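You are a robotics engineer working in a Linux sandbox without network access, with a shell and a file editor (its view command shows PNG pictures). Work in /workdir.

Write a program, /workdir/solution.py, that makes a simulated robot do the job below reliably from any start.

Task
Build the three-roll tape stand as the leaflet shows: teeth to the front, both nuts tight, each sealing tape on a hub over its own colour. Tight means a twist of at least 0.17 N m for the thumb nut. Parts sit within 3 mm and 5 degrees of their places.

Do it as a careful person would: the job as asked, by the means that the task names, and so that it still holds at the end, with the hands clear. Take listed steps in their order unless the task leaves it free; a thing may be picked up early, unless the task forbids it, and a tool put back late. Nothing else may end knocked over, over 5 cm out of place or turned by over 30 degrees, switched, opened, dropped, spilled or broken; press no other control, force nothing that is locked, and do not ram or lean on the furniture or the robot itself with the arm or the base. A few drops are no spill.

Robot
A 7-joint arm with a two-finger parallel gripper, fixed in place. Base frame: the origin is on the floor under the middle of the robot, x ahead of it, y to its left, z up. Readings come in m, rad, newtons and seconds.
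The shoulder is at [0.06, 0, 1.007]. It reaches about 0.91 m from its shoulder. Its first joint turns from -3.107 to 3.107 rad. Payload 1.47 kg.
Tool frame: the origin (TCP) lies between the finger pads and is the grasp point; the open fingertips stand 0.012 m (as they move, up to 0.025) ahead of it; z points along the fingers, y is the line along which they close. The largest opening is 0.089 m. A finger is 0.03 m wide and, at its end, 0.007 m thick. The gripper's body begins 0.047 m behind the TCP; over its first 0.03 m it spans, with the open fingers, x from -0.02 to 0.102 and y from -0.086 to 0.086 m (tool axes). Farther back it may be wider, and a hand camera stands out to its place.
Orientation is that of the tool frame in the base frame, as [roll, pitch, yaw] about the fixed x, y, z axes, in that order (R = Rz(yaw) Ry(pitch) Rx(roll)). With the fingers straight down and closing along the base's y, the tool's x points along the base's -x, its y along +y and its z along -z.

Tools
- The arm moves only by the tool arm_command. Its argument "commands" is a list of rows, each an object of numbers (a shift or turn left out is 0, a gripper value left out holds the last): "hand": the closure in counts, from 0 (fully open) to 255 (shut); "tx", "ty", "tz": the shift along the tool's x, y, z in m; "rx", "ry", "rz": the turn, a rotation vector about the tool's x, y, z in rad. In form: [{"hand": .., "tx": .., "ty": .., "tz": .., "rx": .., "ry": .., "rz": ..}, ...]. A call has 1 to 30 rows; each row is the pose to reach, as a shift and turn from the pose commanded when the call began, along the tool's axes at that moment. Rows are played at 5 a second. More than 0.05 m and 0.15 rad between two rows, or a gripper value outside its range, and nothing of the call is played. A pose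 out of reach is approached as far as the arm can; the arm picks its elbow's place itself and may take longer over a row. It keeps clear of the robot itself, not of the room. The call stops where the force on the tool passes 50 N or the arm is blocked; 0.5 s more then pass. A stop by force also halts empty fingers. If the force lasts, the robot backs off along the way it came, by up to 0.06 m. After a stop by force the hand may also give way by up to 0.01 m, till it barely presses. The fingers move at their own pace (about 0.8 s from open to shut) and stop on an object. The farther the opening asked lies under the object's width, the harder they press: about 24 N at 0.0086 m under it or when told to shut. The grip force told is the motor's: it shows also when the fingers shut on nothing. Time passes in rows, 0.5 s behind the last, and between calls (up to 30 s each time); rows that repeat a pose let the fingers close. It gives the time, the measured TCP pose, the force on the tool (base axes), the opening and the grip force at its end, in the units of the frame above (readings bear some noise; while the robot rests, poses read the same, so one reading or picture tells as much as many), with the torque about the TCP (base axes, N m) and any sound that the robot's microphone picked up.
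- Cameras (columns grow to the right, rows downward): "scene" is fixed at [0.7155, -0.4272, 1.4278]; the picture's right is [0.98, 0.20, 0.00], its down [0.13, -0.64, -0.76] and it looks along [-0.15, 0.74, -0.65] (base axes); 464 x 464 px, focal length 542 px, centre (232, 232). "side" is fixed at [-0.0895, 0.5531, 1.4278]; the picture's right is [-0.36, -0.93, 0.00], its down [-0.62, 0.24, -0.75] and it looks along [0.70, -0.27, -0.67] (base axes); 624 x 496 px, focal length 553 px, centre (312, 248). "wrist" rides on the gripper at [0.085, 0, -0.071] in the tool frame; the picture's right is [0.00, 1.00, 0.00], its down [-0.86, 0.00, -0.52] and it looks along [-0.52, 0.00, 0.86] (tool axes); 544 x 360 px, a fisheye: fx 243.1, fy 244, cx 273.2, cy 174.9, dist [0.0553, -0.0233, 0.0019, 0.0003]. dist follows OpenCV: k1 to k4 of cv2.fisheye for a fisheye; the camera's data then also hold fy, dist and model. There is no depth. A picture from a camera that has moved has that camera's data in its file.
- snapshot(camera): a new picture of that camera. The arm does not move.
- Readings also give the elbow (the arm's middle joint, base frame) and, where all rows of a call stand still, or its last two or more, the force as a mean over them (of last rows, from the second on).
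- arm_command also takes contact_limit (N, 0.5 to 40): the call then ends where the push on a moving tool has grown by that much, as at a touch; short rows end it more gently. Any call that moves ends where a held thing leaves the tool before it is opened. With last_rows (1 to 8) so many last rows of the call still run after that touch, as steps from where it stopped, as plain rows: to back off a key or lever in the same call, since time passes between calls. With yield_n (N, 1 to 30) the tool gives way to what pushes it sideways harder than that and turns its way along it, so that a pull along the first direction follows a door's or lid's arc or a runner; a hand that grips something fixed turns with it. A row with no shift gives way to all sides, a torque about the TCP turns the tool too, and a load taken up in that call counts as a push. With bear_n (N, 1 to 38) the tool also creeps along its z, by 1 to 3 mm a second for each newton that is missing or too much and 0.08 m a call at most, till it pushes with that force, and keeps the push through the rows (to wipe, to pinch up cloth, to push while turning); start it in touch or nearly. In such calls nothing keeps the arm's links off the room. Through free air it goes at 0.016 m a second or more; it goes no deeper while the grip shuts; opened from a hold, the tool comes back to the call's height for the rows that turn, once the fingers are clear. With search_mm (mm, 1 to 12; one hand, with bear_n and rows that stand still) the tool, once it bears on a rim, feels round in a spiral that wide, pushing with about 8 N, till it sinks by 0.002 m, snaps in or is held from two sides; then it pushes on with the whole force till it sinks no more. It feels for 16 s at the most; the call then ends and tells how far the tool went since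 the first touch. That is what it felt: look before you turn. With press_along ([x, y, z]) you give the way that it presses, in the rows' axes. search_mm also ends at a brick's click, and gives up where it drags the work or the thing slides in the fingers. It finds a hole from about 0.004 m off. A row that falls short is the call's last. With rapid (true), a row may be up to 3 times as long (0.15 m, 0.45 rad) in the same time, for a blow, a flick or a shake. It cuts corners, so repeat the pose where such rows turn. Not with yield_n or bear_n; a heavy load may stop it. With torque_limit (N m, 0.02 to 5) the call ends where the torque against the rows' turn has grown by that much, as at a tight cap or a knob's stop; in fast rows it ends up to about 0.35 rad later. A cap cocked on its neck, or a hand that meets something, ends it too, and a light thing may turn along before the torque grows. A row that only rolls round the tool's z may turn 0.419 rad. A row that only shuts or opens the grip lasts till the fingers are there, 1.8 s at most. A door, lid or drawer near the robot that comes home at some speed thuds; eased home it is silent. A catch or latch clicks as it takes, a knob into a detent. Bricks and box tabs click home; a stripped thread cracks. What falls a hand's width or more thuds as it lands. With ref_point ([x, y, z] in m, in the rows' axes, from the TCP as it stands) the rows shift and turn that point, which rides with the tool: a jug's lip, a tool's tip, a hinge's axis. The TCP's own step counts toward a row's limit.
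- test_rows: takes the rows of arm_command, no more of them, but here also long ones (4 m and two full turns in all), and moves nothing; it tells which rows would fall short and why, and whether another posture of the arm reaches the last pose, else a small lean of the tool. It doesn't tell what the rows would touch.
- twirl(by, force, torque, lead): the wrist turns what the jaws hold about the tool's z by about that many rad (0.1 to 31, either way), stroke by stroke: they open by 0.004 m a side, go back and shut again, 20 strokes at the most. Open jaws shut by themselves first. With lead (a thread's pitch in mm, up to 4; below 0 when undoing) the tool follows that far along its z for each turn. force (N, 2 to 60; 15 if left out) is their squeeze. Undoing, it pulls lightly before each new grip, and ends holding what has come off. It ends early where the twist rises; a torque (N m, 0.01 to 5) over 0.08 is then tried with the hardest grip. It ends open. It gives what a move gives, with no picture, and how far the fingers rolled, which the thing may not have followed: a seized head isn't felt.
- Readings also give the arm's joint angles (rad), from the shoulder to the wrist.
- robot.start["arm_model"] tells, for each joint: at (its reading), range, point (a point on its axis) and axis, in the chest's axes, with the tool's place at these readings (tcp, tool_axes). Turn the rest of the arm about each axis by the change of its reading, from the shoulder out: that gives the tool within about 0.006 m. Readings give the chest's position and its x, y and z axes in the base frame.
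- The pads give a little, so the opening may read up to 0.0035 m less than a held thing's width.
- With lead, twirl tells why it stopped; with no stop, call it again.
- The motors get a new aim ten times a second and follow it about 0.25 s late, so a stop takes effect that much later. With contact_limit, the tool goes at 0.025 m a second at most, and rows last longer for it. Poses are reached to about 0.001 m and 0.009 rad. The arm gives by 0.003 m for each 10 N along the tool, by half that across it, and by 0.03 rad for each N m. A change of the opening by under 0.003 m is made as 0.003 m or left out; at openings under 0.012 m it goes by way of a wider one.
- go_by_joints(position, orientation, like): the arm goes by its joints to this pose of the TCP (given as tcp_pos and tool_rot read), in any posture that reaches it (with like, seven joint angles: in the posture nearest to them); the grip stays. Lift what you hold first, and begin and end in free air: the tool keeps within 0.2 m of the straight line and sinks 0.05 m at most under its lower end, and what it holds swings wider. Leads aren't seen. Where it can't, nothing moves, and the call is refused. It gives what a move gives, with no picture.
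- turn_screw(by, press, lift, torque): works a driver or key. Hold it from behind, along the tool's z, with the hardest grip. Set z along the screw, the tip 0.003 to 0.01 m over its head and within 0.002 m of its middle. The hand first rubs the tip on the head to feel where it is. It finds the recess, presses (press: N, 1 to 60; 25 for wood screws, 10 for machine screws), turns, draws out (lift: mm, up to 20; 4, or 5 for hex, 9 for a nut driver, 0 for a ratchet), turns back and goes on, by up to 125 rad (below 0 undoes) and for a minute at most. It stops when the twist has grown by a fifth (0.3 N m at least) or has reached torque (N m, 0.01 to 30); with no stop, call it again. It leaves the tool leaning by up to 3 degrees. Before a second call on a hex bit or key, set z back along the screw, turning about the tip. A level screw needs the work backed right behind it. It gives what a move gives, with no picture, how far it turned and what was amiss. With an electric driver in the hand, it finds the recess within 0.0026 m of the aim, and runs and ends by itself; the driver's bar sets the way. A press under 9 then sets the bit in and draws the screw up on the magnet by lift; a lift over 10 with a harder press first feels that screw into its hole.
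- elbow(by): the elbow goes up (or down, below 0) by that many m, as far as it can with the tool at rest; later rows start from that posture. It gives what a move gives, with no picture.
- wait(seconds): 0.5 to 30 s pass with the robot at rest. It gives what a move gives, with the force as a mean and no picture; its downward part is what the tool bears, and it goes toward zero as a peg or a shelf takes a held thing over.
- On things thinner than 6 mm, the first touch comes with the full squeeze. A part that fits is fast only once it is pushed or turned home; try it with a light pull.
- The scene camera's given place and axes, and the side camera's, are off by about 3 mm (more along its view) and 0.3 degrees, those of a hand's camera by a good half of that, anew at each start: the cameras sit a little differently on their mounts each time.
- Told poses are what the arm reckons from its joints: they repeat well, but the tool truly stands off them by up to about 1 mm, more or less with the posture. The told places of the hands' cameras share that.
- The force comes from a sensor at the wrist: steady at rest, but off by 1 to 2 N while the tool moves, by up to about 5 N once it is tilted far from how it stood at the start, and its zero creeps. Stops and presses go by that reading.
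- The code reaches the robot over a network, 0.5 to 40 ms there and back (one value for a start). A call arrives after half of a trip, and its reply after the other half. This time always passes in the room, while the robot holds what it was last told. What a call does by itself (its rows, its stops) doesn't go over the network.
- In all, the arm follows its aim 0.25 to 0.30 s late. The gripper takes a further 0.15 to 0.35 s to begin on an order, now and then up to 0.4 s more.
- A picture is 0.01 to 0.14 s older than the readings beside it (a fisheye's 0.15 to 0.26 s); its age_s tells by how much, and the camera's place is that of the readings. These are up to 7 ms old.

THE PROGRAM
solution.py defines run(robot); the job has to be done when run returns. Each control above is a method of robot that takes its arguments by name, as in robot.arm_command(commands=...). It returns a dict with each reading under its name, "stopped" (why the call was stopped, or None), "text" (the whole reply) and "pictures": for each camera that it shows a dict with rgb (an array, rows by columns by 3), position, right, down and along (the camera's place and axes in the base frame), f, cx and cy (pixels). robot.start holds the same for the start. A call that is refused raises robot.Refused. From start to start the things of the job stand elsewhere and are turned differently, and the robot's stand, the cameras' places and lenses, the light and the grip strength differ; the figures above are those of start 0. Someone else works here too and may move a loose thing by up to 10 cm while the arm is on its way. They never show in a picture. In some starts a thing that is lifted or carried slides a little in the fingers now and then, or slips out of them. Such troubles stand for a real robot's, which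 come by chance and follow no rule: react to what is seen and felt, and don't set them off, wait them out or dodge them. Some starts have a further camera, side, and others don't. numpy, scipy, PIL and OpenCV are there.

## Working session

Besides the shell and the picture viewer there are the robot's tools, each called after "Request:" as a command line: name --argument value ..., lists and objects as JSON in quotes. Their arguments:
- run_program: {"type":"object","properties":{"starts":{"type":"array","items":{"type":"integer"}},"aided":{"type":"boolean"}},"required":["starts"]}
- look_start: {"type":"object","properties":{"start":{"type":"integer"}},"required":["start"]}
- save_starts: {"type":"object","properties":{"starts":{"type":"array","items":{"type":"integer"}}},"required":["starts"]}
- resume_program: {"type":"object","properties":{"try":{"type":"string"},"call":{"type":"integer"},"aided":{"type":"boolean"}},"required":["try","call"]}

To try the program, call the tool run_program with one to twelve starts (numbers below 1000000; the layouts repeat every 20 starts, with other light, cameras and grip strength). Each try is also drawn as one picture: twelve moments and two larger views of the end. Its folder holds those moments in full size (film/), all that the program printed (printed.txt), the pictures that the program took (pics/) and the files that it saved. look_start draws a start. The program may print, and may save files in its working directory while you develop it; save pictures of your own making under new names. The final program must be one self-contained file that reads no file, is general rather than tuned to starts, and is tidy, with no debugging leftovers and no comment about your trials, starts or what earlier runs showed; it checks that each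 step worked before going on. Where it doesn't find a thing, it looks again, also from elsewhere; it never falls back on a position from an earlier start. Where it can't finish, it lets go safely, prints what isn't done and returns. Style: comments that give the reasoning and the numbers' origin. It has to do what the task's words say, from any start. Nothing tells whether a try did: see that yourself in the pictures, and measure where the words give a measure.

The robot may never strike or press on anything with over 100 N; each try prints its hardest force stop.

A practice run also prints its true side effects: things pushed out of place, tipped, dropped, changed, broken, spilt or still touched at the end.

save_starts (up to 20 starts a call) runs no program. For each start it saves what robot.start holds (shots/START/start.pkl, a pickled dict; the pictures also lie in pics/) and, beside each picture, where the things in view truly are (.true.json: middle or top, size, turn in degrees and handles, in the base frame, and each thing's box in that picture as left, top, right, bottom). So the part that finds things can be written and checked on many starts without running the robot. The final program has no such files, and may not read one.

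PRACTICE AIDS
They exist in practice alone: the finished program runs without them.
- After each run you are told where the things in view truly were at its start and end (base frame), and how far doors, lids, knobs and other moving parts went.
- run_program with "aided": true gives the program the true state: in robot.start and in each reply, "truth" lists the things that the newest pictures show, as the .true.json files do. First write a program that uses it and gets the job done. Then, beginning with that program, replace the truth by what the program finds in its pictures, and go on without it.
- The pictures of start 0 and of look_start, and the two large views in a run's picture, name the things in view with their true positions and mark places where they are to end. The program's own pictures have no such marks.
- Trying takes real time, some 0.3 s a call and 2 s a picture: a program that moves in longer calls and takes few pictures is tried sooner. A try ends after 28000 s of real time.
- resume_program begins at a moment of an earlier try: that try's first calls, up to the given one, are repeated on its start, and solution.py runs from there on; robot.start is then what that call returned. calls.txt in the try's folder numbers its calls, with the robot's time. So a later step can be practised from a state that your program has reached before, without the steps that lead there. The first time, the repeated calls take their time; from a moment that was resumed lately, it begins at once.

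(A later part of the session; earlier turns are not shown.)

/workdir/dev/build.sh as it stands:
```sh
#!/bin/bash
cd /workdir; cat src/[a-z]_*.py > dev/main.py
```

Request:
run_program --starts '[243,259,244,248,256,238,231,245]' --aided true

```text
start 243: the program ran to its end; ended at 974 s after 718 calls; force stops 0; side effects: none; picture: runs/046_start243/film.png
truly, at the start (base frame, m): tape stand base middle [0.504, -0.159, 0.769], turned -15.0 degrees; cheek plate middle [0.531, 0.169, 0.764], turned -89.0 degrees; cheek plate middle [0.532, 0.133, 0.764], turned -89.0 degrees; cheek plate middle [0.533, 0.097, 0.764], turned 91.0 degrees; cheek plate middle [0.534, 0.061, 0.764], turned -89.0 degrees; sealing tape middle [0.43, -0.429, 0.767], turned -86.0 degrees; roll hub middle [0.335, -0.361, 0.756], turned -86.0 degrees; sealing tape middle [0.52, -0.424, 0.767], turned -86.0 degrees; roll hub middle [0.425, -0.355, 0.756], turned -86.0 degrees; sealing tape middle [0.34, -0.435, 0.767], turned -86.0 degrees; roll hub middle [0.515, -0.35, 0.756], turned -86.0 degrees; guide rod middle [0.35, 0.114, 0.75], turned -91.0 degrees; tear bar middle [0.3, 0.114, 0.754], turned -91.0 degrees; thumb nut middle [0.327, -0.151, 0.737], turned -135.0 degrees; thumb nut middle [0.297, -0.201, 0.737], turned -124.0 degrees; roll holder middle [0.428, -0.401, 0.742], turned -86.0 degrees
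truly, at the end (base frame, m): tape stand base middle [0.504, -0.159, 0.769], turned -15.0 degrees; cheek plate middle [0.444, -0.142, 0.772], turned -15.0 degrees; cheek plate middle [0.484, -0.153, 0.772], turned -15.0 degrees; cheek plate middle [0.525, -0.164, 0.772], turned -15.0 degrees; cheek plate middle [0.565, -0.176, 0.772], turned -15.0 degrees; sealing tape middle [0.47, -0.125, 0.789], turned -105.0 degrees; roll hub middle [0.551, -0.147, 0.79], turned 74.0 degrees; sealing tape middle [0.511, -0.136, 0.789], turned -105.0 degrees; roll hub middle [0.47, -0.125, 0.79], turned -105.0 degrees; sealing tape middle [0.551, -0.147, 0.789], turned 74.0 degrees; roll hub middle [0.511, -0.136, 0.79], turned -105.0 degrees; guide rod middle [0.499, -0.18, 0.782], turned -16.0 degrees; tear bar middle [0.3, 0.114, 0.754], turned -91.0 degrees; thumb nut middle [0.327, -0.151, 0.737], turned -135.0 degrees; thumb nut middle [0.297, -0.201, 0.737], turned -124.0 degrees; tape stand leaflet middle [0.785, -0.098, 0.863], turned -84.0 degrees
truly, parts that move: teal mailer right inner wall turns from 90 (shut) to 0 (open) degrees: 0 at the start, 0 to 0 on the way, 0 at the end
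The tape stand is built.

start 259: the program ran to its end; ended at 861 s after 656 calls; force stops 0; side effects: none; picture: runs/046_start259/film.png
truly, at the start (base frame, m): tape stand base middle [0.561, 0.335, 0.769], turned -64.0 degrees; cheek plate middle [0.335, 0.611, 0.764], turned -29.0 degrees; cheek plate middle [0.366, 0.593, 0.764], turned -29.0 degrees; cheek plate middle [0.398, 0.576, 0.764], turned 151.0 degrees; cheek plate middle [0.429, 0.558, 0.764], turned -29.0 degrees; sealing tape middle [0.747, 0.162, 0.767], turned -53.0 degrees; roll hub middle [0.631, 0.166, 0.756], turned -53.0 degrees; sealing tape middle [0.819, 0.216, 0.767], turned -53.0 degrees; roll hub middle [0.702, 0.221, 0.756], turned -53.0 degrees; sealing tape middle [0.675, 0.107, 0.767], turned -53.0 degrees; roll hub middle [0.774, 0.275, 0.756], turned -53.0 degrees; guide rod middle [0.267, 0.474, 0.75], turned -30.0 degrees; tear bar middle [0.242, 0.431, 0.754], turned -30.0 degrees; thumb nut middle [0.381, 0.291, 0.737], turned -21.0 degrees; thumb nut middle [0.508, 0.144, 0.737], turned 4.0 degrees; bar holder middle [0.253, 0.45, 0.74], turned -30.0 degrees
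truly, at the end (base frame, m): tape stand base middle [0.561, 0.335, 0.769], turned -64.0 degrees; cheek plate middle [0.534, 0.391, 0.772], turned -64.0 degrees; cheek plate middle [0.552, 0.354, 0.772], turned -64.0 degrees; cheek plate middle [0.571, 0.316, 0.772], turned -64.0 degrees; cheek plate middle [0.589, 0.278, 0.772], turned -64.0 degrees; sealing tape middle [0.563, 0.385, 0.789], turned 27.0 degrees; roll hub middle [0.601, 0.307, 0.79], turned -155.0 degrees; sealing tape middle [0.583, 0.344, 0.789], turned -153.0 degrees; roll hub middle [0.564, 0.383, 0.79], turned 26.0 degrees; sealing tape middle [0.601, 0.307, 0.789], turned -154.0 degrees; roll hub middle [0.583, 0.345, 0.79], turned -154.0 degrees; guide rod middle [0.542, 0.325, 0.782], turned 116.0 degrees; tear bar middle [0.242, 0.43, 0.754], turned -30.0 degrees; thumb nut middle [0.381, 0.291, 0.737], turned -21.0 degrees; thumb nut middle [0.508, 0.144, 0.737], turned 4.0 degrees; roll holder middle [0.73, 0.184, 0.742], turned -53.0 degrees
The tape stand is built.

start 244: the program ran to its end; ended at 963 s after 706 calls; force stops 0; side effects: none; picture: runs/046_start244/film.png
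truly, at the start (base frame, m): tape stand base middle [0.554, 0.472, 0.769], turned -123.0 degrees; cheek plate middle [0.335, 0.681, 0.764], turned -37.0 degrees; cheek plate middle [0.363, 0.659, 0.764], turned -37.0 degrees; cheek plate middle [0.392, 0.638, 0.764], turned 143.0 degrees; cheek plate middle [0.421, 0.616, 0.764], turned -37.0 degrees; sealing tape middle [0.722, 0.182, 0.767], turned -42.0 degrees; roll hub middle [0.606, 0.165, 0.756], turned -42.0 degrees; sealing tape middle [0.782, 0.249, 0.767], turned -42.0 degrees; roll hub middle [0.667, 0.232, 0.756], turned -42.0 degrees; sealing tape middle [0.661, 0.115, 0.767], turned -42.0 degrees; roll hub middle [0.727, 0.299, 0.756], turned -42.0 degrees; guide rod middle [0.294, 0.532, 0.75], turned -50.0 degrees; tear bar middle [0.256, 0.501, 0.754], turned -50.0 degrees; thumb nut middle [0.404, 0.376, 0.737], turned 77.0 degrees; thumb nut middle [0.616, 0.35, 0.737], turned -32.0 degrees; bar holder middle [0.273, 0.515, 0.74], turned -50.0 degrees
truly, at the end (base frame, m): tape stand base middle [0.523, 0.41, 0.769], turned -110.0 degrees; cheek plate middle [0.545, 0.469, 0.772], turned -110.0 degrees; cheek plate middle [0.531, 0.43, 0.772], turned -110.0 degrees; cheek plate middle [0.517, 0.39, 0.772], turned -110.0 degrees; cheek plate middle [0.502, 0.351, 0.772], turned -110.0 degrees; sealing tape middle [0.562, 0.444, 0.789], turned 177.0 degrees; roll hub middle [0.532, 0.363, 0.79], turned -20.0 degrees; sealing tape middle [0.547, 0.402, 0.789], turned 160.0 degrees; roll hub middle [0.561, 0.442, 0.79], turned 162.0 degrees; sealing tape middle [0.532, 0.363, 0.789], turned 160.0 degrees; roll hub middle [0.547, 0.403, 0.79], turned 160.0 degrees; guide rod middle [0.503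, 0.418, 0.782], turned 70.0 degrees; tear bar middle [0.256, 0.501, 0.754], turned -50.0 degrees; thumb nut middle [0.404, 0.376, 0.737], turned 77.0 degrees; thumb nut middle [0.616, 0.35, 0.737], turned -32.0 degrees; roll holder middle [0.701, 0.201, 0.742], turned -42.0 degrees
The tape stand is built.

start 248: the program ran to its end; ended at 860 s after 635 calls; force stops 0; side effects: none; picture: runs/046_start248/film.png
truly, at the start (base frame, m): tape stand base middle [0.693, 0.268, 0.769], turned 157.0 degrees; cheek plate middle [0.44, 0.504, 0.764], turned -49.0 degrees; cheek plate middle [0.463, 0.477, 0.764], turned -49.0 degrees; cheek plate middle [0.487, 0.45, 0.764], turned 131.0 degrees; cheek plate middle [0.51, 0.422, 0.764], turned -49.0 degrees; sealing tape middle [0.829, 0.029, 0.767], turned -52.0 degrees; roll hub middle [0.713, 0.033, 0.756], turned -52.0 degrees; sealing tape middle [0.9, 0.084, 0.767], turned -52.0 degrees; roll hub middle [0.784, 0.088, 0.756], turned -52.0 degrees; sealing tape middle [0.758, -0.025, 0.767], turned -52.0 degrees; roll hub middle [0.855, 0.143, 0.756], turned -52.0 degrees; guide rod middle [0.395, 0.353, 0.75], turned -50.0 degrees; tear bar middle [0.357, 0.321, 0.754], turned -50.0 degrees; thumb nut middle [0.5, 0.219, 0.737], turned -22.0 degrees; thumb nut middle [0.534, 0.179, 0.737], turned 141.0 degrees; bar holder middle [0.374, 0.335, 0.74], turned -50.0 degrees
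truly, at the end (base frame, m): tape stand base middle [0.626, 0.249, 0.769], turned 118.0 degrees; cheek plate middle [0.656, 0.194, 0.772], turned 118.0 degrees; cheek plate middle [0.635, 0.23, 0.772], turned 118.0 degrees; cheek plate middle [0.616, 0.268, 0.772], turned 118.0 degrees; cheek plate middle [0.597, 0.305, 0.772], turned 118.0 degrees; sealing tape middle [0.625, 0.2, 0.789], turned 29.0 degrees; roll hub middle [0.585, 0.275, 0.79], turned 27.0 degrees; sealing tape middle [0.604, 0.239, 0.789], turned 27.0 degrees; roll hub middle [0.625, 0.2, 0.79], turned -151.0 degrees; sealing tape middle [0.585, 0.276, 0.789], turned 27.0 degrees; roll hub middle [0.604, 0.239, 0.79], turned 27.0 degrees; guide rod middle [0.646, 0.258, 0.782], turned -62.0 degrees; tear bar middle [0.356, 0.321, 0.754], turned -50.0 degrees; thumb nut middle [0.5, 0.219, 0.737], turned -22.0 degrees; thumb nut middle [0.534, 0.179, 0.737], turned 141.0 degrees; cheek holder middle [0.475, 0.463, 0.737], turned -49.0 degrees
The tape stand is built.

start 256: the program ran to its end; ended at 870 s after 625 calls; force stops 0; side effects: none; picture: runs/046_start256/film.png
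truly, at the start (base frame, m): tape stand base middle [0.431, 0.325, 0.769], turned -39.0 degrees; cheek plate middle [0.305, 0.564, 0.764], turned -45.0 degrees; cheek plate middle [0.33, 0.539, 0.764], turned -45.0 degrees; cheek plate middle [0.356, 0.513, 0.764], turned 135.0 degrees; cheek plate middle [0.381, 0.488, 0.764], turned -45.0 degrees; sealing tape middle [0.626, 0.089, 0.767], turned -43.0 degrees; roll hub middle [0.511, 0.073, 0.756], turned -43.0 degrees; sealing tape middle [0.687, 0.155, 0.767], turned -43.0 degrees; roll hub middle [0.572, 0.139, 0.756], turned -43.0 degrees; sealing tape middle [0.565, 0.022, 0.767], turned -43.0 degrees; roll hub middle [0.633, 0.205, 0.756], turned -43.0 degrees; guide rod middle [0.204, 0.437, 0.75], turned -51.0 degrees; tear bar middle [0.166, 0.406, 0.754], turned -51.0 degrees; thumb nut middle [0.29, 0.244, 0.737], turned -136.0 degrees; thumb nut middle [0.41, 0.13, 0.737], turned 34.0 degrees; roll holder middle [0.606, 0.107, 0.742], turned -43.0 degrees
truly, at the end (base frame, m): tape stand base middle [0.431, 0.325, 0.769], turned -39.0 degrees; cheek plate middle [0.381, 0.365, 0.772], turned -39.0 degrees; cheek plate middle [0.415, 0.339, 0.772], turned -39.0 degrees; cheek plate middle [0.447, 0.313, 0.772], turned -39.0 degrees; cheek plate middle [0.48, 0.286, 0.772], turned -39.0 degrees; sealing tape middle [0.413, 0.37, 0.789], turned 52.0 degrees; roll hub middle [0.479, 0.318, 0.79], turned -129.0 degrees; sealing tape middle [0.446, 0.344, 0.789], turned -129.0 degrees; roll hub middle [0.414, 0.37, 0.79], turned 52.0 degrees; sealing tape middle [0.479, 0.319, 0.789], turned 51.0 degrees; roll hub middle [0.446, 0.344, 0.79], turned 51.0 degrees; guide rod middle [0.417, 0.309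, 0.782], turned -38.0 degrees; tear bar middle [0.165, 0.405, 0.754], turned -51.0 degrees; thumb nut middle [0.29, 0.244, 0.737], turned -136.0 degrees; thumb nut middle [0.41, 0.13, 0.737], turned 34.0 degrees; tape stand leaflet middle [0.682, 0.385, 0.863], turned -47.0 degrees
The tape stand is built.

start 238: the program ran to its end; ended at 811 s after 604 calls; force stops 0; side effects: none; picture: runs/046_start238/film.png
truly, at the start (base frame, m): tape stand base middle [0.503, -0.195, 0.769], turned 29.0 degrees; cheek plate middle [0.518, 0.127, 0.764], turned -79.0 degrees; cheek plate middle [0.525, 0.091, 0.764], turned -79.0 degrees; cheek plate middle [0.532, 0.056, 0.764], turned 101.0 degrees; cheek plate middle [0.539, 0.021, 0.764], turned -79.0 degrees; sealing tape middle [0.439, -0.478, 0.767], turned -85.0 degrees; roll hub middle [0.342, -0.412, 0.756], turned -85.0 degrees; sealing tape middle [0.528, -0.469, 0.767], turned -85.0 degrees; roll hub middle [0.432, -0.404, 0.756], turned -85.0 degrees; sealing tape middle [0.349, -0.486, 0.767], turned -85.0 degrees; roll hub middle [0.522, -0.396, 0.756], turned -85.0 degrees; guide rod middle [0.379, 0.098, 0.75], turned -95.0 degrees; tear bar middle [0.33, 0.103, 0.754], turned -95.0 degrees; thumb nut middle [0.292, -0.216, 0.737], turned -66.0 degrees; thumb nut middle [0.322, -0.162, 0.737], turned -59.0 degrees; roll holder middle [0.436, -0.45, 0.742], turned -85.0 degrees
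truly, at the end (base frame, m): tape stand base middle [0.503, -0.195, 0.769], turned 29.0 degrees; cheek plate middle [0.449, -0.225, 0.772], turned 29.0 degrees; cheek plate middle [0.485, -0.205, 0.772], turned 29.0 degrees; cheek plate middle [0.522, -0.185, 0.772], turned 29.0 degrees; cheek plate middle [0.559, -0.166, 0.772], turned 28.0 degrees; sealing tape middle [0.454, -0.194, 0.789], turned -60.0 degrees; roll hub middle [0.528, -0.154, 0.79], turned -62.0 degrees; sealing tape middle [0.492, -0.174, 0.789], turned -62.0 degrees; roll hub middle [0.455, -0.194, 0.79], turned -60.0 degrees; sealing tape middle [0.528, -0.154, 0.789], turned 118.0 degrees; roll hub middle [0.493, -0.174, 0.79], turned -62.0 degrees; guide rod middle [0.513, -0.215, 0.782], turned 28.0 degrees; tear bar middle [0.329, 0.103, 0.754], turned -95.0 degrees; thumb nut middle [0.292, -0.216, 0.737], turned -66.0 degrees; thumb nut middle [0.322, -0.162, 0.737], turned -59.0 degrees; tape stand leaflet middle [0.793, -0.277, 0.863], turned -93.0 degrees
truly, parts that move: teal mailer right inner wall turns from 90 (shut) to 0 (open) degrees: 0 at the start, 0 to 0 on the way, 0 at the end
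The tape stand is built.

start 231: the program ran to its end; ended at 742 s after 561 calls; force stops 0; side effects: none; picture: runs/046_start231/film.png
truly, at the start (base frame, m): tape stand base middle [0.509, -0.191, 0.769], turned 128.0 degrees; cheek plate middle [0.567, 0.099, 0.764], turned -104.0 degrees; cheek plate middle [0.558, 0.064, 0.764], turned -104.0 degrees; cheek plate middle [0.549, 0.029, 0.764], turned 76.0 degrees; cheek plate middle [0.54, -0.005, 0.764], turned -104.0 degrees; sealing tape middle [0.47, -0.441, 0.767], turned -93.0 degrees; roll hub middle [0.384, -0.362, 0.756], turned -93.0 degrees; sealing tape middle [0.56, -0.446, 0.767], turned -93.0 degrees; roll hub middle [0.474, -0.367, 0.756], turned -93.0 degrees; sealing tape middle [0.38, -0.436, 0.767], turned -93.0 degrees; roll hub middle [0.564, -0.372, 0.756], turned -93.0 degrees; guide rod middle [0.35, 0.094, 0.75], turned -86.0 degrees; tear bar middle [0.301, 0.091, 0.754], turned -86.0 degrees; thumb nut middle [0.309, -0.06, 0.737], turned 130.0 degrees; thumb nut middle [0.353, -0.171, 0.737], turned -21.0 degrees; roll holder middle [0.472, -0.413, 0.742], turned -93.0 degrees
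truly, at the end (base frame, m): tape stand base middle [0.509, -0.191, 0.769], turned 128.0 degrees; cheek plate middle [0.548, -0.241, 0.772], turned 128.0 degrees; cheek plate middle [0.522, -0.208, 0.772], turned 128.0 degrees; cheek plate middle [0.496, -0.175, 0.772], turned 128.0 degrees; cheek plate middle [0.47, -0.142, 0.772], turned 128.0 degrees; sealing tape middle [0.517, -0.24, 0.789], turned 38.0 degrees; roll hub middle [0.464, -0.174, 0.79], turned -142.0 degrees; sealing tape middle [0.49, -0.206, 0.789], turned 42.0 degrees; roll hub middle [0.516, -0.239, 0.79], turned 38.0 degrees; sealing tape middle [0.464, -0.173, 0.789], turned 38.0 degrees; roll hub middle [0.49, -0.206, 0.79], turned -140.0 degrees; guide rod middle [0.527, -0.179, 0.782], turned -51.0 degrees; tear bar middle [0.3, 0.09, 0.754], turned -86.0 degrees; thumb nut middle [0.309, -0.06, 0.737], turned 130.0 degrees; thumb nut middle [0.353, -0.171, 0.737], turned -21.0 degrees; roll holder middle [0.472, -0.413, 0.742], turned -93.0 degrees
truly, parts that move: teal mailer right inner wall turns from 90 (shut) to 0 (open) degrees: 0 at the start, 0 to 0 on the way, 0 at the end
The tape stand is built.

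start 245: the program ran to its end; ended at 788 s after 574 calls; force stops 0; side effects: none; picture: runs/046_start245/film.png
truly, at the start (base frame, m): tape stand base middle [0.553, 0.303, 0.769], turned 8.0 degrees; cheek plate middle [0.348, 0.529, 0.764], turned -35.0 degrees; cheek plate middle [0.378, 0.508, 0.764], turned -35.0 degrees; cheek plate middle [0.407, 0.487, 0.764], turned 145.0 degrees; cheek plate middle [0.436, 0.467, 0.764], turned -35.0 degrees; sealing tape middle [0.777, 0.089, 0.767], turned -43.0 degrees; roll hub middle [0.661, 0.074, 0.756], turned -43.0 degrees; sealing tape middle [0.838, 0.155, 0.767], turned -43.0 degrees; roll hub middle [0.722, 0.14, 0.756], turned -43.0 degrees; sealing tape middle [0.715, 0.024, 0.767], turned -43.0 degrees; roll hub middle [0.784, 0.206, 0.756], turned -43.0 degrees; guide rod middle [0.277, 0.39, 0.75], turned -59.0 degrees; tear bar middle [0.235, 0.365, 0.754], turned -59.0 degrees; thumb nut middle [0.406, 0.183, 0.737], turned 135.0 degrees; thumb nut middle [0.476, 0.109, 0.737], turned 93.0 degrees
truly, at the end (base frame, m): tape stand base middle [0.534, 0.297, 0.769], turned -25.0 degrees; cheek plate middle [0.477, 0.324, 0.772], turned -25.0 degrees; cheek plate middle [0.515, 0.307, 0.772], turned -25.0 degrees; cheek plate middle [0.553, 0.288, 0.772], turned -25.0 degrees; cheek plate middle [0.592, 0.271, 0.772], turned -25.0 degrees; sealing tape middle [0.506, 0.337, 0.789], turned 66.0 degrees; roll hub middle [0.582, 0.302, 0.79], turned 66.0 degrees; sealing tape middle [0.544, 0.319, 0.789], turned -115.0 degrees; roll hub middle [0.506, 0.337, 0.79], turned 66.0 degrees; sealing tape middle [0.582, 0.302, 0.789], turned 65.0 degrees; roll hub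 middle [0.544, 0.319, 0.79], turned -116.0 degrees; guide rod middle [0.524, 0.278, 0.782], turned -25.0 degrees; tear bar middle [0.234, 0.364, 0.754], turned -59.0 degrees; thumb nut middle [0.406, 0.183, 0.737], turned 135.0 degrees; thumb nut middle [0.476, 0.109, 0.737], turned 93.0 degrees; cheek holder middle [0.392, 0.498, 0.737], turned -35.0 degrees
The tape stand is built.
```

```bash
cd /workdir && sh dev/build.sh && wc -l dev/main.py && cat solution.py | head -30 && ls runs | tail -20
```

```text
1999 dev/main.py
import sys; sys.path.insert(0,'/workdir/dev')
import rec,main,drops
def run(robot): rec.main(main,robot,drops.lifts({'roll hub':.55,'tape on its hub':.55},stop_after=['plate','rod','tape'],most=4),cap=2400)
044_start212
044_start214
044_start216
044_start217
045_start221
045_start223
045_start224
045_start228
045_start229
045_start235
045_start237
045_start239
046_start231
046_start238
046_start243
046_start244
046_start245
046_start248
046_start256
046_start259
```

View /workdir/runs/046_start244/film.png

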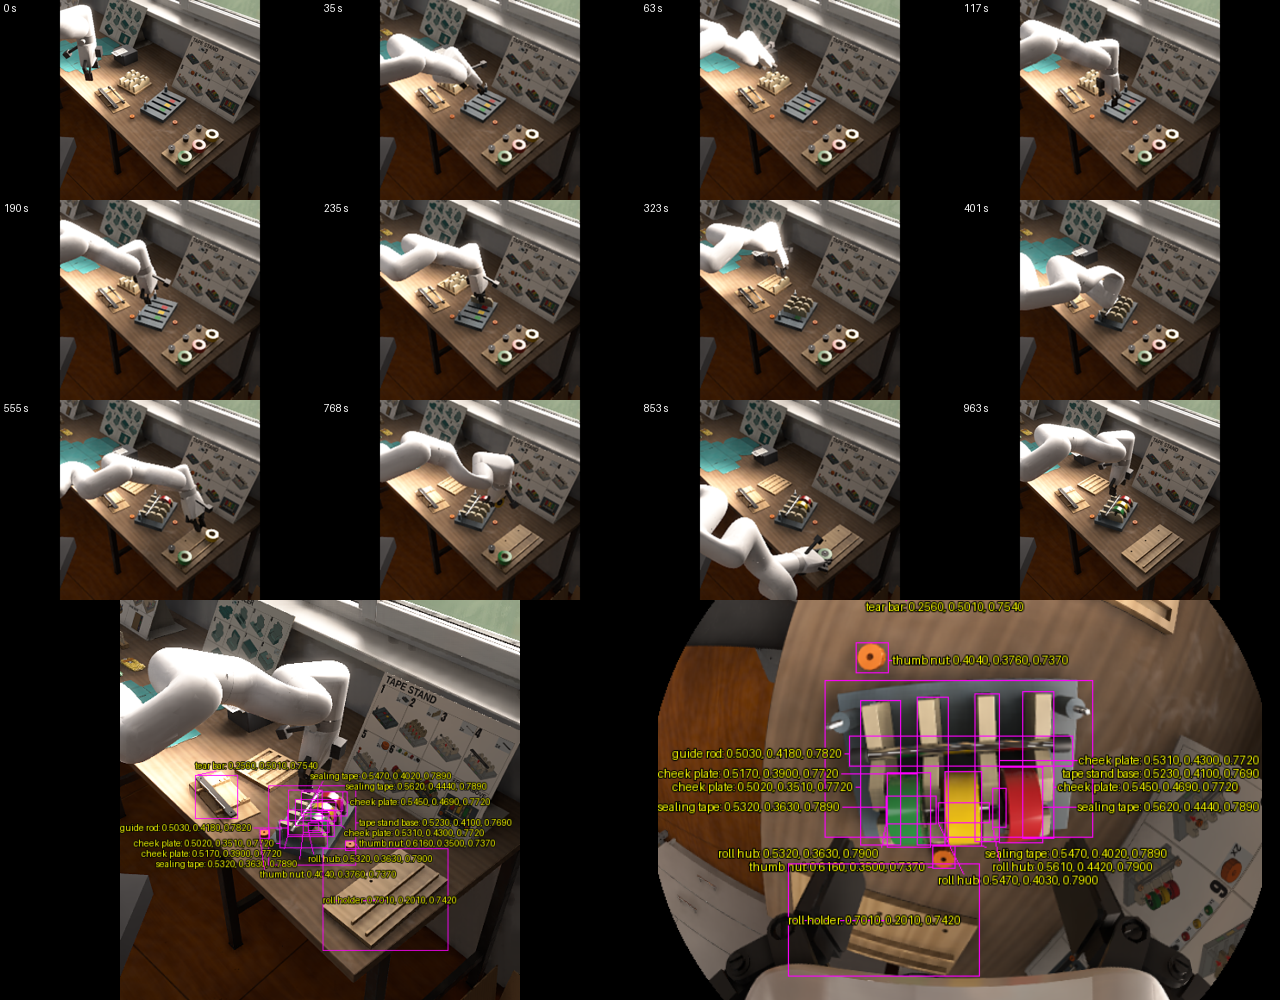

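```bash
cd /workdir/dev && export OMP_NUM_THREADS=1 && cat t51.py | head -40; wc -l ../runs/046_start244/calls.txt; grep -n -i "stays\|tilt\|again\|slip\|drop" ../runs/046_start244/log.txt | head -40; cat ../runs/046_start244/printed.txt | tail -20
```

```text
"""t51.py RUN first last: true places on the base (base frame) at the snapshots in that range, and the calls between"""
import sys,glob,pickle,numpy as np
L=pickle.load(open(glob.glob(f'/workdir/runs/{sys.argv[1]}*/log.pkl')[0],'rb'));a,b=map(int,sys.argv[2:4])
np.set_printoptions(precision=1,suppress=True,linewidth=200)
B=None
for n,c in enumerate(L['calls'][:b+1]):
    r=c[2];T=r.get('truth') or []
    for t in T:
        if t['name']=='tape stand base': B=t
    if n<a: continue
    y=np.radians(B['turn'] if 'turn' in B else B['yaw']);R=np.array([[np.cos(y),np.sin(y),0],[-np.sin(y),np.cos(y),0],[0,0,1]]);o=np.array([*B['centre'][:2],.730])
    loc=lambda p:R@(np.array(p)-o)*1000
    if c[0]=='snapshot':
        print(n,'snap',' '.join(f"{t['name'].split()[-1]}{loc(t['centre']).round(1).tolist()}t{t['tilt']}" for t in T if t['name'].split()[-1] in('plate','tape','hub') and abs(loc(t['centre'])[0])<70 and abs(loc(t['centre'])[1])<60).replace(' ',''))
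    elif c[0]!='wait' and 'tcp_pos' in r: print(n,c[0][:6],loc(r['tcp_pos']),'F',R@np.array(r['ft_force']),(r['stopped'] or '')[:50])
704 ../runs/046_start244/calls.txt
1:[16 v2 27s]   best base [555. 471. 729.] up [0.0, 0.0, 1.0] 0.76 err [ 1. -1. -0.] tilt 0
2:[16 v2 27s] spy 0 r 650 base [555. 471. 729.] up [0.0, 0.0, 1.0] 0.76 err [ 1. -1. -0.] tilt 0
3:[32 v5 40s]   best base [555. 473. 730.] up [0.0, 0.0, 1.0] 0.61 err [1. 1. 0.] tilt 0
7:[47 v8 81s]   best cheek plate [335. 681. 735.] up [0.0, 0.0, 1.0] 0.61 err [-0. -0. -1.] tilt 0
8:[47 v8 82s]   best cheek plate [364. 659. 735.] up [0.0, 0.0, 1.0] 0.62 err [ 1.  0. -1.] tilt 0
9:[47 v8 82s]   best cheek plate [393. 638. 735.] up [0.0, 0.0, 1.0] 0.58 err [ 1. -0. -1.] tilt 0
10:[47 v8 83s]   best cheek plate [422. 616. 735.] up [0.0, 0.0, 1.0] 0.63 err [ 1. -0. -1.] tilt 0
14:[62 v11 128s]   best guide rod [295. 532. 750.] up [-1.0, 0.0, 0.0] 0.55 err [ 1.  0. -0.] tilt 9
15:[62 v11 129s]   best tear bar [256. 501. 745.] up [0.0, 0.0, 1.0] 0.56 err [ 0. -0. -1.] tilt 0
18:[77 v14 178s]   best roll holder [701. 201. 730.] up [0.0, 0.0, 1.0] 0.71 err [-0.  0. 12.] tilt 0
19:[77 v14 179s]   best sealing tape [662. 115. 766.] up [0.0, 0.0, 1.0] 0.67 err [ 1.  0. -1.] tilt 0
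20:[77 v14 179s]   best sealing tape [722. 182. 766.] up [0.0, 0.0, 1.0] 0.78 err [ 0.  0. -1.] tilt 0
21:[77 v14 179s]   best sealing tape [783. 249. 766.] up [0.0, 0.0, 1.0] 0.76 err [ 1.  0. -1.] tilt 0
22:[77 v14 180s]   best roll hub [606. 165. 756.] up [0.0, 0.0, 1.0] 0.71 err [ 0. -0.  0.] tilt 0
23:[77 v14 180s]   best roll hub [667. 232. 756.] up [0.0, 0.0, 1.0] 0.74 err [-0. -0. -0.] tilt 0
24:[77 v14 180s]   best roll hub [727. 299. 756.] up [0.0, 0.0, 1.0] 0.69 err [ 0. -0.  0.] tilt 0
26:[77 v14 246s]   best thumb nut [404. 376. 737.] up [0.0, 0.0, 1.0] 0.64 err [ 0. -0. -0.] tilt 0
27:[77 v14 246s] spy 4 r 400 thumb nut [404. 376. 737.] up [0.0, 0.0, 1.0] 0.64 err [ 0. -0. -0.] tilt 0
28:[77 v14 253s]   best thumb nut [616. 349. 737.] up [0.0, 0.0, 1.0] 0.57 err [ 0. -1. -0.] tilt 0
29:[77 v14 253s] spy 5 r 400 thumb nut [616. 349. 737.] up [0.0, 0.0, 1.0] 0.57 err [ 0. -1. -0.] tilt 0
35:Trying again: the arm was stopped: stopped in row 17: the held thing left the tool; the commanded pose is now the measured one
37:[105 v18 284s]   best base [524. 410. 729.] up [0.0, 0.0, 1.0] 0.82 err [ 1. -0. -0.] tilt 0
38:[105 v18 284s] spy 7 r 160 base [524. 410. 729.] up [0.0, 0.0, 1.0] 0.82 err [ 1. -0. -0.] tilt 0
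39:[105 v18 284s] spy 6 r 160 base [524. 410. 729.] up [0.0, 0.0, 1.0] 0.82 err [ 1. -0. -0.] tilt 0
46:[121 v21 295s]   held cheek plate [ 0.3  0.7 -0.3  3.1  3.4  3.2] 0.63 w12.0 err [ 1. -0. -0.] tilt 1 
47:[126 v22 299s]   held cheek plate [-0.3 -1.2  0.1  1.5 -7.5  3.5] 0.64 w12.0 err [ 0. -0. -1.] tilt 0 
49:[130 v23 302s]   held cheek plate [-0.   0.   0.1 -0.3 -4.   2.6] 0.67 w12.0 err [-0.  0. -0.] tilt 0 
54:[138 v24 307s]   stays cheek plate 1 0.74/0.76 [  0   0  -1 -14   4  -1] err [ 0.  0. -0.] tilt 0
61:[154 v27 317s]   held cheek plate [ 0.2 -0.3 -0.  -3.6  0.7  0.8] 0.64 w12.0 err [ 0.  0. -0.] tilt 0 
62:[159 v28 321s]   held cheek plate [-0.4 -0.7 -0.1 -0.5 -5.8  0.8] 0.65 w12.0 err [ 0.  0. -0.] tilt 0 
64:[163 v29 324s]   held cheek plate [ 0.2 -0.1 -0.2 -1.4 -1.4  2.1] 0.69 w12.0 err [ 1.  1. -1.] tilt 1 
69:[172 v30 330s]   stays cheek plate 1 0.76/0.79 [ -1  -1   0 -11   4   0] err [ 0. -0. -0.] tilt 0
76:[188 v33 340s]   held cheek plate [ 0.2  0.7 -0.1  2.2  4.   3.9] 0.64 w12.0 err [ 0. -0. -1.] tilt 1 
77:[193 v34 346s]   held cheek plate [ -0.8   0.1   0.1  -0.7 -23.4   2.6] 0.66 w12.0 err [ 1. -0. -1.] tilt 1 
79:[197 v35 348s]   held cheek plate [ 0.2  0.1 -0.1  1.1 -9.6 -1.1] 0.68 w12.0 err [ 1.  0. -1.] tilt 1 
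84:[205 v36 354s]   stays cheek plate 1 0.75/0.75 [0 0 1 6 2 0] err [ 1.  0. -1.] tilt 0
91:[221 v39 365s]   held cheek plate [ 0.2 -0.9 -0.3 -6.6  1.5  3.9] 0.64 w12.0 err [ 1. -0. -0.] tilt 1 
92:[226 v40 368s]   held cheek plate [-0.3 -0.7 -0.1 -0.8 -9.   0.2] 0.66 w12.0 err [-0.  0. -0.] tilt 0 
94:[230 v41 371s]   held cheek plate [ 0.1  0.2  0.1 -1.3 -1.5  1.8] 0.74 w12.0 err [-0. -0. -0.] tilt 1 
97:   STOP 235 arm_command stopped in row 3: it sank and bears again, or is held from two sides; the commanded pose i
The tape stand is built.
```

```bash
cd /workdir/dev && export OMP_NUM_THREADS=1 && python t51.py 046_start244 0 704 | grep snap | tail -32 | cut -c1-420; grep -n "stays\|Trying\|DROP\|drop" ../runs/046_start244/log.txt | tail -22 | cut -c1-200
```

```text
504 snap plate[-63.0,0.5,42.0]t0plate[-21.5,0.7,42.0]t0plate[20.8,1.2,42.0]t0plate[62.6,0.4,42.0]t0tape[-45.3,25.0,59.0]t90hub[-43.1,24.8,60.0]t90
507 snap plate[-63.0,0.5,42.0]t0plate[-21.5,0.7,42.0]t0plate[20.8,1.2,42.0]t0plate[62.6,0.4,42.0]t0tape[-45.3,25.0,59.0]t90hub[-43.1,24.8,60.0]t90
513 snap plate[-63.0,0.5,42.0]t0plate[-21.5,0.7,42.0]t0plate[20.8,1.2,42.0]t0plate[62.6,0.4,42.0]t0tape[-45.3,25.0,59.0]t90hub[-43.1,24.8,60.0]t90
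520 snap plate[-63.0,0.5,42.0]t0plate[-21.5,0.7,42.0]t0plate[20.8,1.2,42.0]t0plate[62.6,0.4,42.0]t0tape[-45.3,25.0,59.0]t90hub[-43.1,24.8,60.0]t90
524 snap plate[-63.0,0.5,42.0]t0plate[-21.5,0.7,42.0]t0plate[20.8,1.2,42.0]t0plate[62.6,0.4,42.0]t0tape[-45.3,25.0,59.0]t90hub[-43.1,24.8,60.0]t90
533 snap plate[-63.0,0.5,42.0]t0plate[-21.5,0.7,42.0]t0plate[20.8,1.2,42.0]t0plate[62.6,0.4,42.0]t0tape[-45.3,25.0,59.0]t90hub[-43.1,24.8,60.0]t90
539 snap plate[-63.0,0.5,42.0]t0plate[-21.5,0.7,42.0]t0plate[20.8,1.2,42.0]t0plate[62.6,0.4,42.0]t0tape[-45.3,25.0,59.0]t90hub[-43.1,24.8,60.0]t90
542 snap plate[-63.0,0.5,42.0]t0plate[-21.5,0.7,42.0]t0plate[20.8,1.2,42.0]t0plate[62.6,0.4,42.0]t0tape[-45.3,25.0,59.0]t90hub[-43.1,24.8,60.0]t90
548 snap plate[-63.0,0.5,42.0]t0plate[-21.5,0.7,42.0]t0plate[20.8,1.2,42.0]t0plate[62.6,0.4,42.0]t0tape[-45.3,25.0,59.0]t90hub[-43.1,24.8,60.0]t90
555 snap plate[-63.0,0.5,42.0]t0plate[-21.5,0.7,42.0]t0plate[20.8,1.2,42.0]t0plate[62.6,0.4,42.0]t0tape[-45.3,25.0,59.0]t90tape[-1.0,26.2,115.0]t91hub[-43.1,24.8,60.0]t90hub[-2.0,25.9,115.0]t91
559 snap plate[-63.0,0.5,42.0]t0plate[-21.5,0.7,42.0]t0plate[20.8,1.2,42.0]t0plate[62.6,0.4,42.0]t0tape[-45.3,25.0,59.0]t90tape[-0.7,25.3,100.0]t90hub[-43.1,24.8,60.0]t90hub[-0.7,25.3,99.0]t90
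567 snap plate[-63.0,0.5,42.0]t0plate[-21.5,0.7,42.0]t0plate[20.8,1.2,42.0]t0plate[62.6,0.4,42.0]t0tape[-45.3,25.0,59.0]t90tape[-0.7,25.3,59.0]t90hub[-43.1,24.8,60.0]t90hub[-1.6,24.9,60.0]t90
574 snap plate[-63.0,0.5,42.0]t0plate[-21.5,0.7,42.0]t0plate[20.8,1.2,42.0]t0plate[62.6,0.4,42.0]t0tape[-45.3,25.0,59.0]t90tape[-0.7,25.3,59.0]t90hub[-43.1,24.8,60.0]t90hub[-1.6,24.9,60.0]t90
577 snap plate[-63.0,0.5,42.0]t0plate[-21.5,0.7,42.0]t0plate[20.8,1.2,42.0]t0plate[62.6,0.4,42.0]t0tape[-45.3,25.0,59.0]t90tape[-0.7,25.3,59.0]t90hub[-43.1,24.8,60.0]t90hub[-1.6,24.9,60.0]t90
583 snap plate[-63.0,0.5,42.0]t0plate[-21.5,0.7,42.0]t0plate[20.8,1.2,42.0]t0plate[62.6,0.4,42.0]t0tape[-45.3,25.0,59.0]t90tape[-0.7,25.3,59.0]t90hub[-43.1,24.8,60.0]t90hub[-1.6,24.9,60.0]t90
589 snap plate[-63.0,0.5,42.0]t0plate[-21.5,0.7,42.0]t0plate[20.8,1.2,42.0]t0plate[62.6,0.4,42.0]t0tape[-45.3,25.0,59.0]t90tape[-0.7,25.3,59.0]t90hub[-43.1,24.8,60.0]t90hub[-1.6,24.9,60.0]t90
593 snap plate[-63.0,0.5,42.0]t0plate[-21.5,0.7,42.0]t0plate[20.8,1.2,42.0]t0plate[62.6,0.4,42.0]t0tape[-45.3,25.0,59.0]t90tape[-0.7,25.3,59.0]t90hub[-43.1,24.8,60.0]t90hub[-1.6,24.9,60.0]t90
602 snap plate[-63.0,0.5,42.0]t0plate[-21.5,0.7,42.0]t0plate[20.8,1.2,42.0]t0plate[62.6,0.4,42.0]t0tape[-45.3,25.0,59.0]t90tape[-0.7,25.3,59.0]t90hub[-43.1,24.8,60.0]t90hub[-1.6,24.9,60.0]t90
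613 snap plate[-63.0,0.5,42.0]t0plate[-21.5,0.7,42.0]t0plate[20.8,1.2,42.0]t0plate[62.6,0.4,42.0]t0tape[-45.3,25.0,59.0]t90tape[-0.7,25.3,59.0]t90hub[-43.1,24.8,60.0]t90hub[-1.6,24.9,60.0]t90
616 snap plate[-63.0,0.5,42.0]t0plate[-21.5,0.7,42.0]t0plate[20.8,1.2,42.0]t0plate[62.6,0.4,42.0]t0tape[-45.3,25.0,59.0]t90tape[-0.7,25.3,59.0]t90hub[-43.1,24.8,60.0]t90hub[-1.6,24.9,60.0]t90
633 snap plate[-63.0,0.5,42.0]t0plate[-21.5,0.7,42.0]t0plate[20.8,1.2,42.0]t0plate[62.6,0.4,42.0]t0tape[-45.3,25.0,59.0]t90tape[-0.7,25.3,59.0]t90hub[-43.1,24.8,60.0]t90hub[-1.6,24.9,60.0]t90
638 snap plate[-63.0,0.5,42.0]t0plate[-21.5,0.7,42.0]t0plate[20.8,1.2,42.0]t0plate[62.6,0.4,42.0]t0tape[-45.3,25.0,59.0]t90tape[-0.7,25.3,59.0]t90hub[-43.1,24.8,60.0]t90hub[-1.6,24.9,60.0]t90
643 snap plate[-63.0,0.5,42.0]t0plate[-21.5,0.7,42.0]t0plate[20.8,1.2,42.0]t0plate[62.6,0.4,42.0]t0tape[-45.3,25.0,59.0]t90tape[-0.7,25.3,59.0]t90hub[-43.1,24.8,60.0]t90hub[-1.6,24.9,60.0]t90
655 snap plate[-63.0,0.5,42.0]t0plate[-21.5,0.7,42.0]t0plate[20.8,1.2,42.0]t0plate[62.6,0.4,42.0]t0tape[-45.3,25.0,59.0]t90tape[-0.7,25.3,59.0]t90hub[-43.1,24.8,60.0]t90hub[-1.6,24.9,60.0]t90
658 snap plate[-63.0,0.5,42.0]t0plate[-21.5,0.7,42.0]t0plate[20.8,1.2,42.0]t0plate[62.6,0.4,42.0]t0tape[-45.3,25.0,59.0]t90tape[-0.7,25.3,59.0]t90hub[-43.1,24.8,60.0]t90hub[-1.6,24.9,60.0]t90
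664 snap plate[-63.0,0.5,42.0]t0plate[-21.5,0.7,42.0]t0plate[20.8,1.2,42.0]t0plate[62.6,0.4,42.0]t0tape[-45.3,25.0,59.0]t90tape[-0.7,25.3,59.0]t90hub[-43.1,24.8,60.0]t90hub[-1.6,24.9,60.0]t90
676 snap plate[-63.0,0.5,42.0]t0plate[-21.5,0.7,42.0]t0plate[20.8,1.2,42.0]t0plate[62.6,0.4,42.0]t0tape[-45.3,25.0,59.0]t90hub[42.0,24.9,114.0]t90tape[-0.7,25.3,59.0]t90hub[-43.1,24.8,60.0]t90tape[42.0,24.9,115.0]t90hub[-1.6,24.9,60.0]t90
680 snap plate[-63.0,0.5,42.0]t0plate[-21.5,0.7,42.0]t0plate[20.8,1.2,42.0]t0plate[62.6,0.4,42.0]t0tape[-45.3,25.0,59.0]t90hub[42.0,24.9,99.0]t89tape[-0.7,25.3,59.0]t90hub[-43.1,24.8,60.0]t90tape[42.4,23.9,100.0]t89hub[-1.6,24.9,60.0]t90
688 snap plate[-63.0,0.5,42.0]t0plate[-21.5,0.7,42.0]t0plate[20.8,1.2,42.0]t0plate[62.6,0.4,42.0]t0tape[-45.3,25.0,59.0]t90hub[41.1,24.5,60.0]t90tape[-0.7,25.3,59.0]t90hub[-43.1,24.8,60.0]t90tape[41.1,24.5,59.0]t90hub[-1.6,24.9,60.0]t90
695 snap plate[-63.0,0.5,42.0]t0plate[-21.5,0.7,42.0]t0plate[20.8,1.2,42.0]t0plate[62.6,0.4,42.0]t0tape[-45.3,25.0,59.0]t90hub[41.1,24.5,60.0]t90tape[-0.7,25.3,59.0]t90hub[-43.1,24.8,60.0]t90tape[41.1,24.5,59.0]t90hub[-1.6,24.9,60.0]t90
699 snap plate[-63.0,0.5,42.0]t0plate[-21.5,0.7,42.0]t0plate[20.8,1.2,42.0]t0plate[62.6,0.4,42.0]t0tape[-45.3,25.0,59.0]t90hub[41.1,24.5,60.0]t90tape[-0.7,25.3,59.0]t90hub[-43.1,24.8,60.0]t90tape[41.1,24.5,59.0]t90hub[-1.6,24.9,60.0]t90
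703 snap plate[-63.0,0.5,42.0]t0plate[-21.5,0.7,42.0]t0plate[20.8,1.2,42.0]t0plate[62.6,0.4,42.0]t0tape[-45.3,25.0,59.0]t90hub[41.1,24.5,60.0]t90tape[-0.7,25.3,59.0]t90hub[-43.1,24.8,60.0]t90tape[41.1,24.5,59.0]t90hub[-1.6,24.9,60.0]t90
173:[426 v70 518s]   stays sealing tape 3 0.73/0.73 [ 0  0  1 -6  6  0] err [ 1.  0. -1.] tilt 0
174:[426 v70 518s]   stays sealing tape 3 0.73/0.73 [ 0  0  1 -6  6  0] err [ 1.  0. -1.] tilt 0
178:[441 v73 532s]   stays sealing tape 3 0.72/0.73 [  0   0   1 -10   1   0] err [ 1.  0. -1.] tilt 0
194:[485 v80 583s]   stays sealing tape 3 0.76/0.76 [ 0  0  0 -1  8  0] err [ 1.  0. -1.] tilt 0
195:[485 v80 583s]   stays sealing tape 3 0.76/0.76 [ 0  0  0 -1  8  0] err [ 1.  0. -1.] tilt 0
201:[500 v83 611s]   stays cheek plate 3 0.63/0.62 [-2  0  0 -5 26 14] err [ 1. -0. -0.] tilt 0
202:[500 v83 612s]   stays guide rod 3 0.53/0.53 [  0   0   0 -11  -5   0] err [ 0. -1. -0.] tilt 9
203:[500 v83 613s]   stays roll hub 3 0.45/0.48 [2 0 0 3 2 0] err [1. 1. 0.] tilt 81
218:[534 v89 644s]   stays roll hub 1 0.84/0.84 [ 0  0  0 -1  1  0] err [ 0. -0. -0.] tilt 0
233:[568 v95 682s]   stays tape on its hub 1 0.59/0.62 [  0   0   1   0 -10   0] err [-1. -0. -0.] tilt 90
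248:[603 v101 715s]   stays roll hub 1 0.78/0.79 [ 0  0  0 -1  5  0] err [ 1. -1. -1.] tilt 0
255:[624 v103 732s] DROP tape on its hub h 79
256:Trying again: dropped on purpose
277:[689 v112 798s]   stays tape on its hub 1 0.58/0.57 [  0   0   0   8 -14   0] err [ 0. -0.  0.] tilt 90
280:[704 v115 808s]   stays cheek plate 3 0.61/0.62 [ 0  0  0  7 -8  2] err [ 0.  0. -1.] tilt 0
281:[704 v115 808s]   stays cheek plate 3 0.63/0.63 [  0   1   0   5 -15  -1] err [ 0. -0. -1.] tilt 0
282:[704 v115 809s]   stays cheek plate 3 0.66/0.67 [-1  1  0  4 20  2] err [-0.  0. -1.] tilt 0
283:[704 v115 809s]   stays cheek plate 3 0.70/0.70 [ 0  0  0  2 -2  4] err [ 0. -0. -1.] tilt 0
284:[704 v115 809s]   stays guide rod 3 0.47/0.49 [ 0  0  1 -5  6  0] err [ 0. -1. -1.] tilt 9
285:[704 v115 809s]   stays tape on its hub 3 0.46/0.56 [  0   0   1  12 -51   0] err [ 0. -0. -0.] tilt 90
286:[704 v115 810s]   stays tape on its hub 3 0.52/0.62 [  1   0  -2 -24 -20   0] err [-1. -2. -0.] tilt 90
287:[704 v115 810s]   stays tape on its hub 3 0.61/0.61 [  0   0  -1 -19  37   0] err [-0.  0. -0.] tilt 90
```

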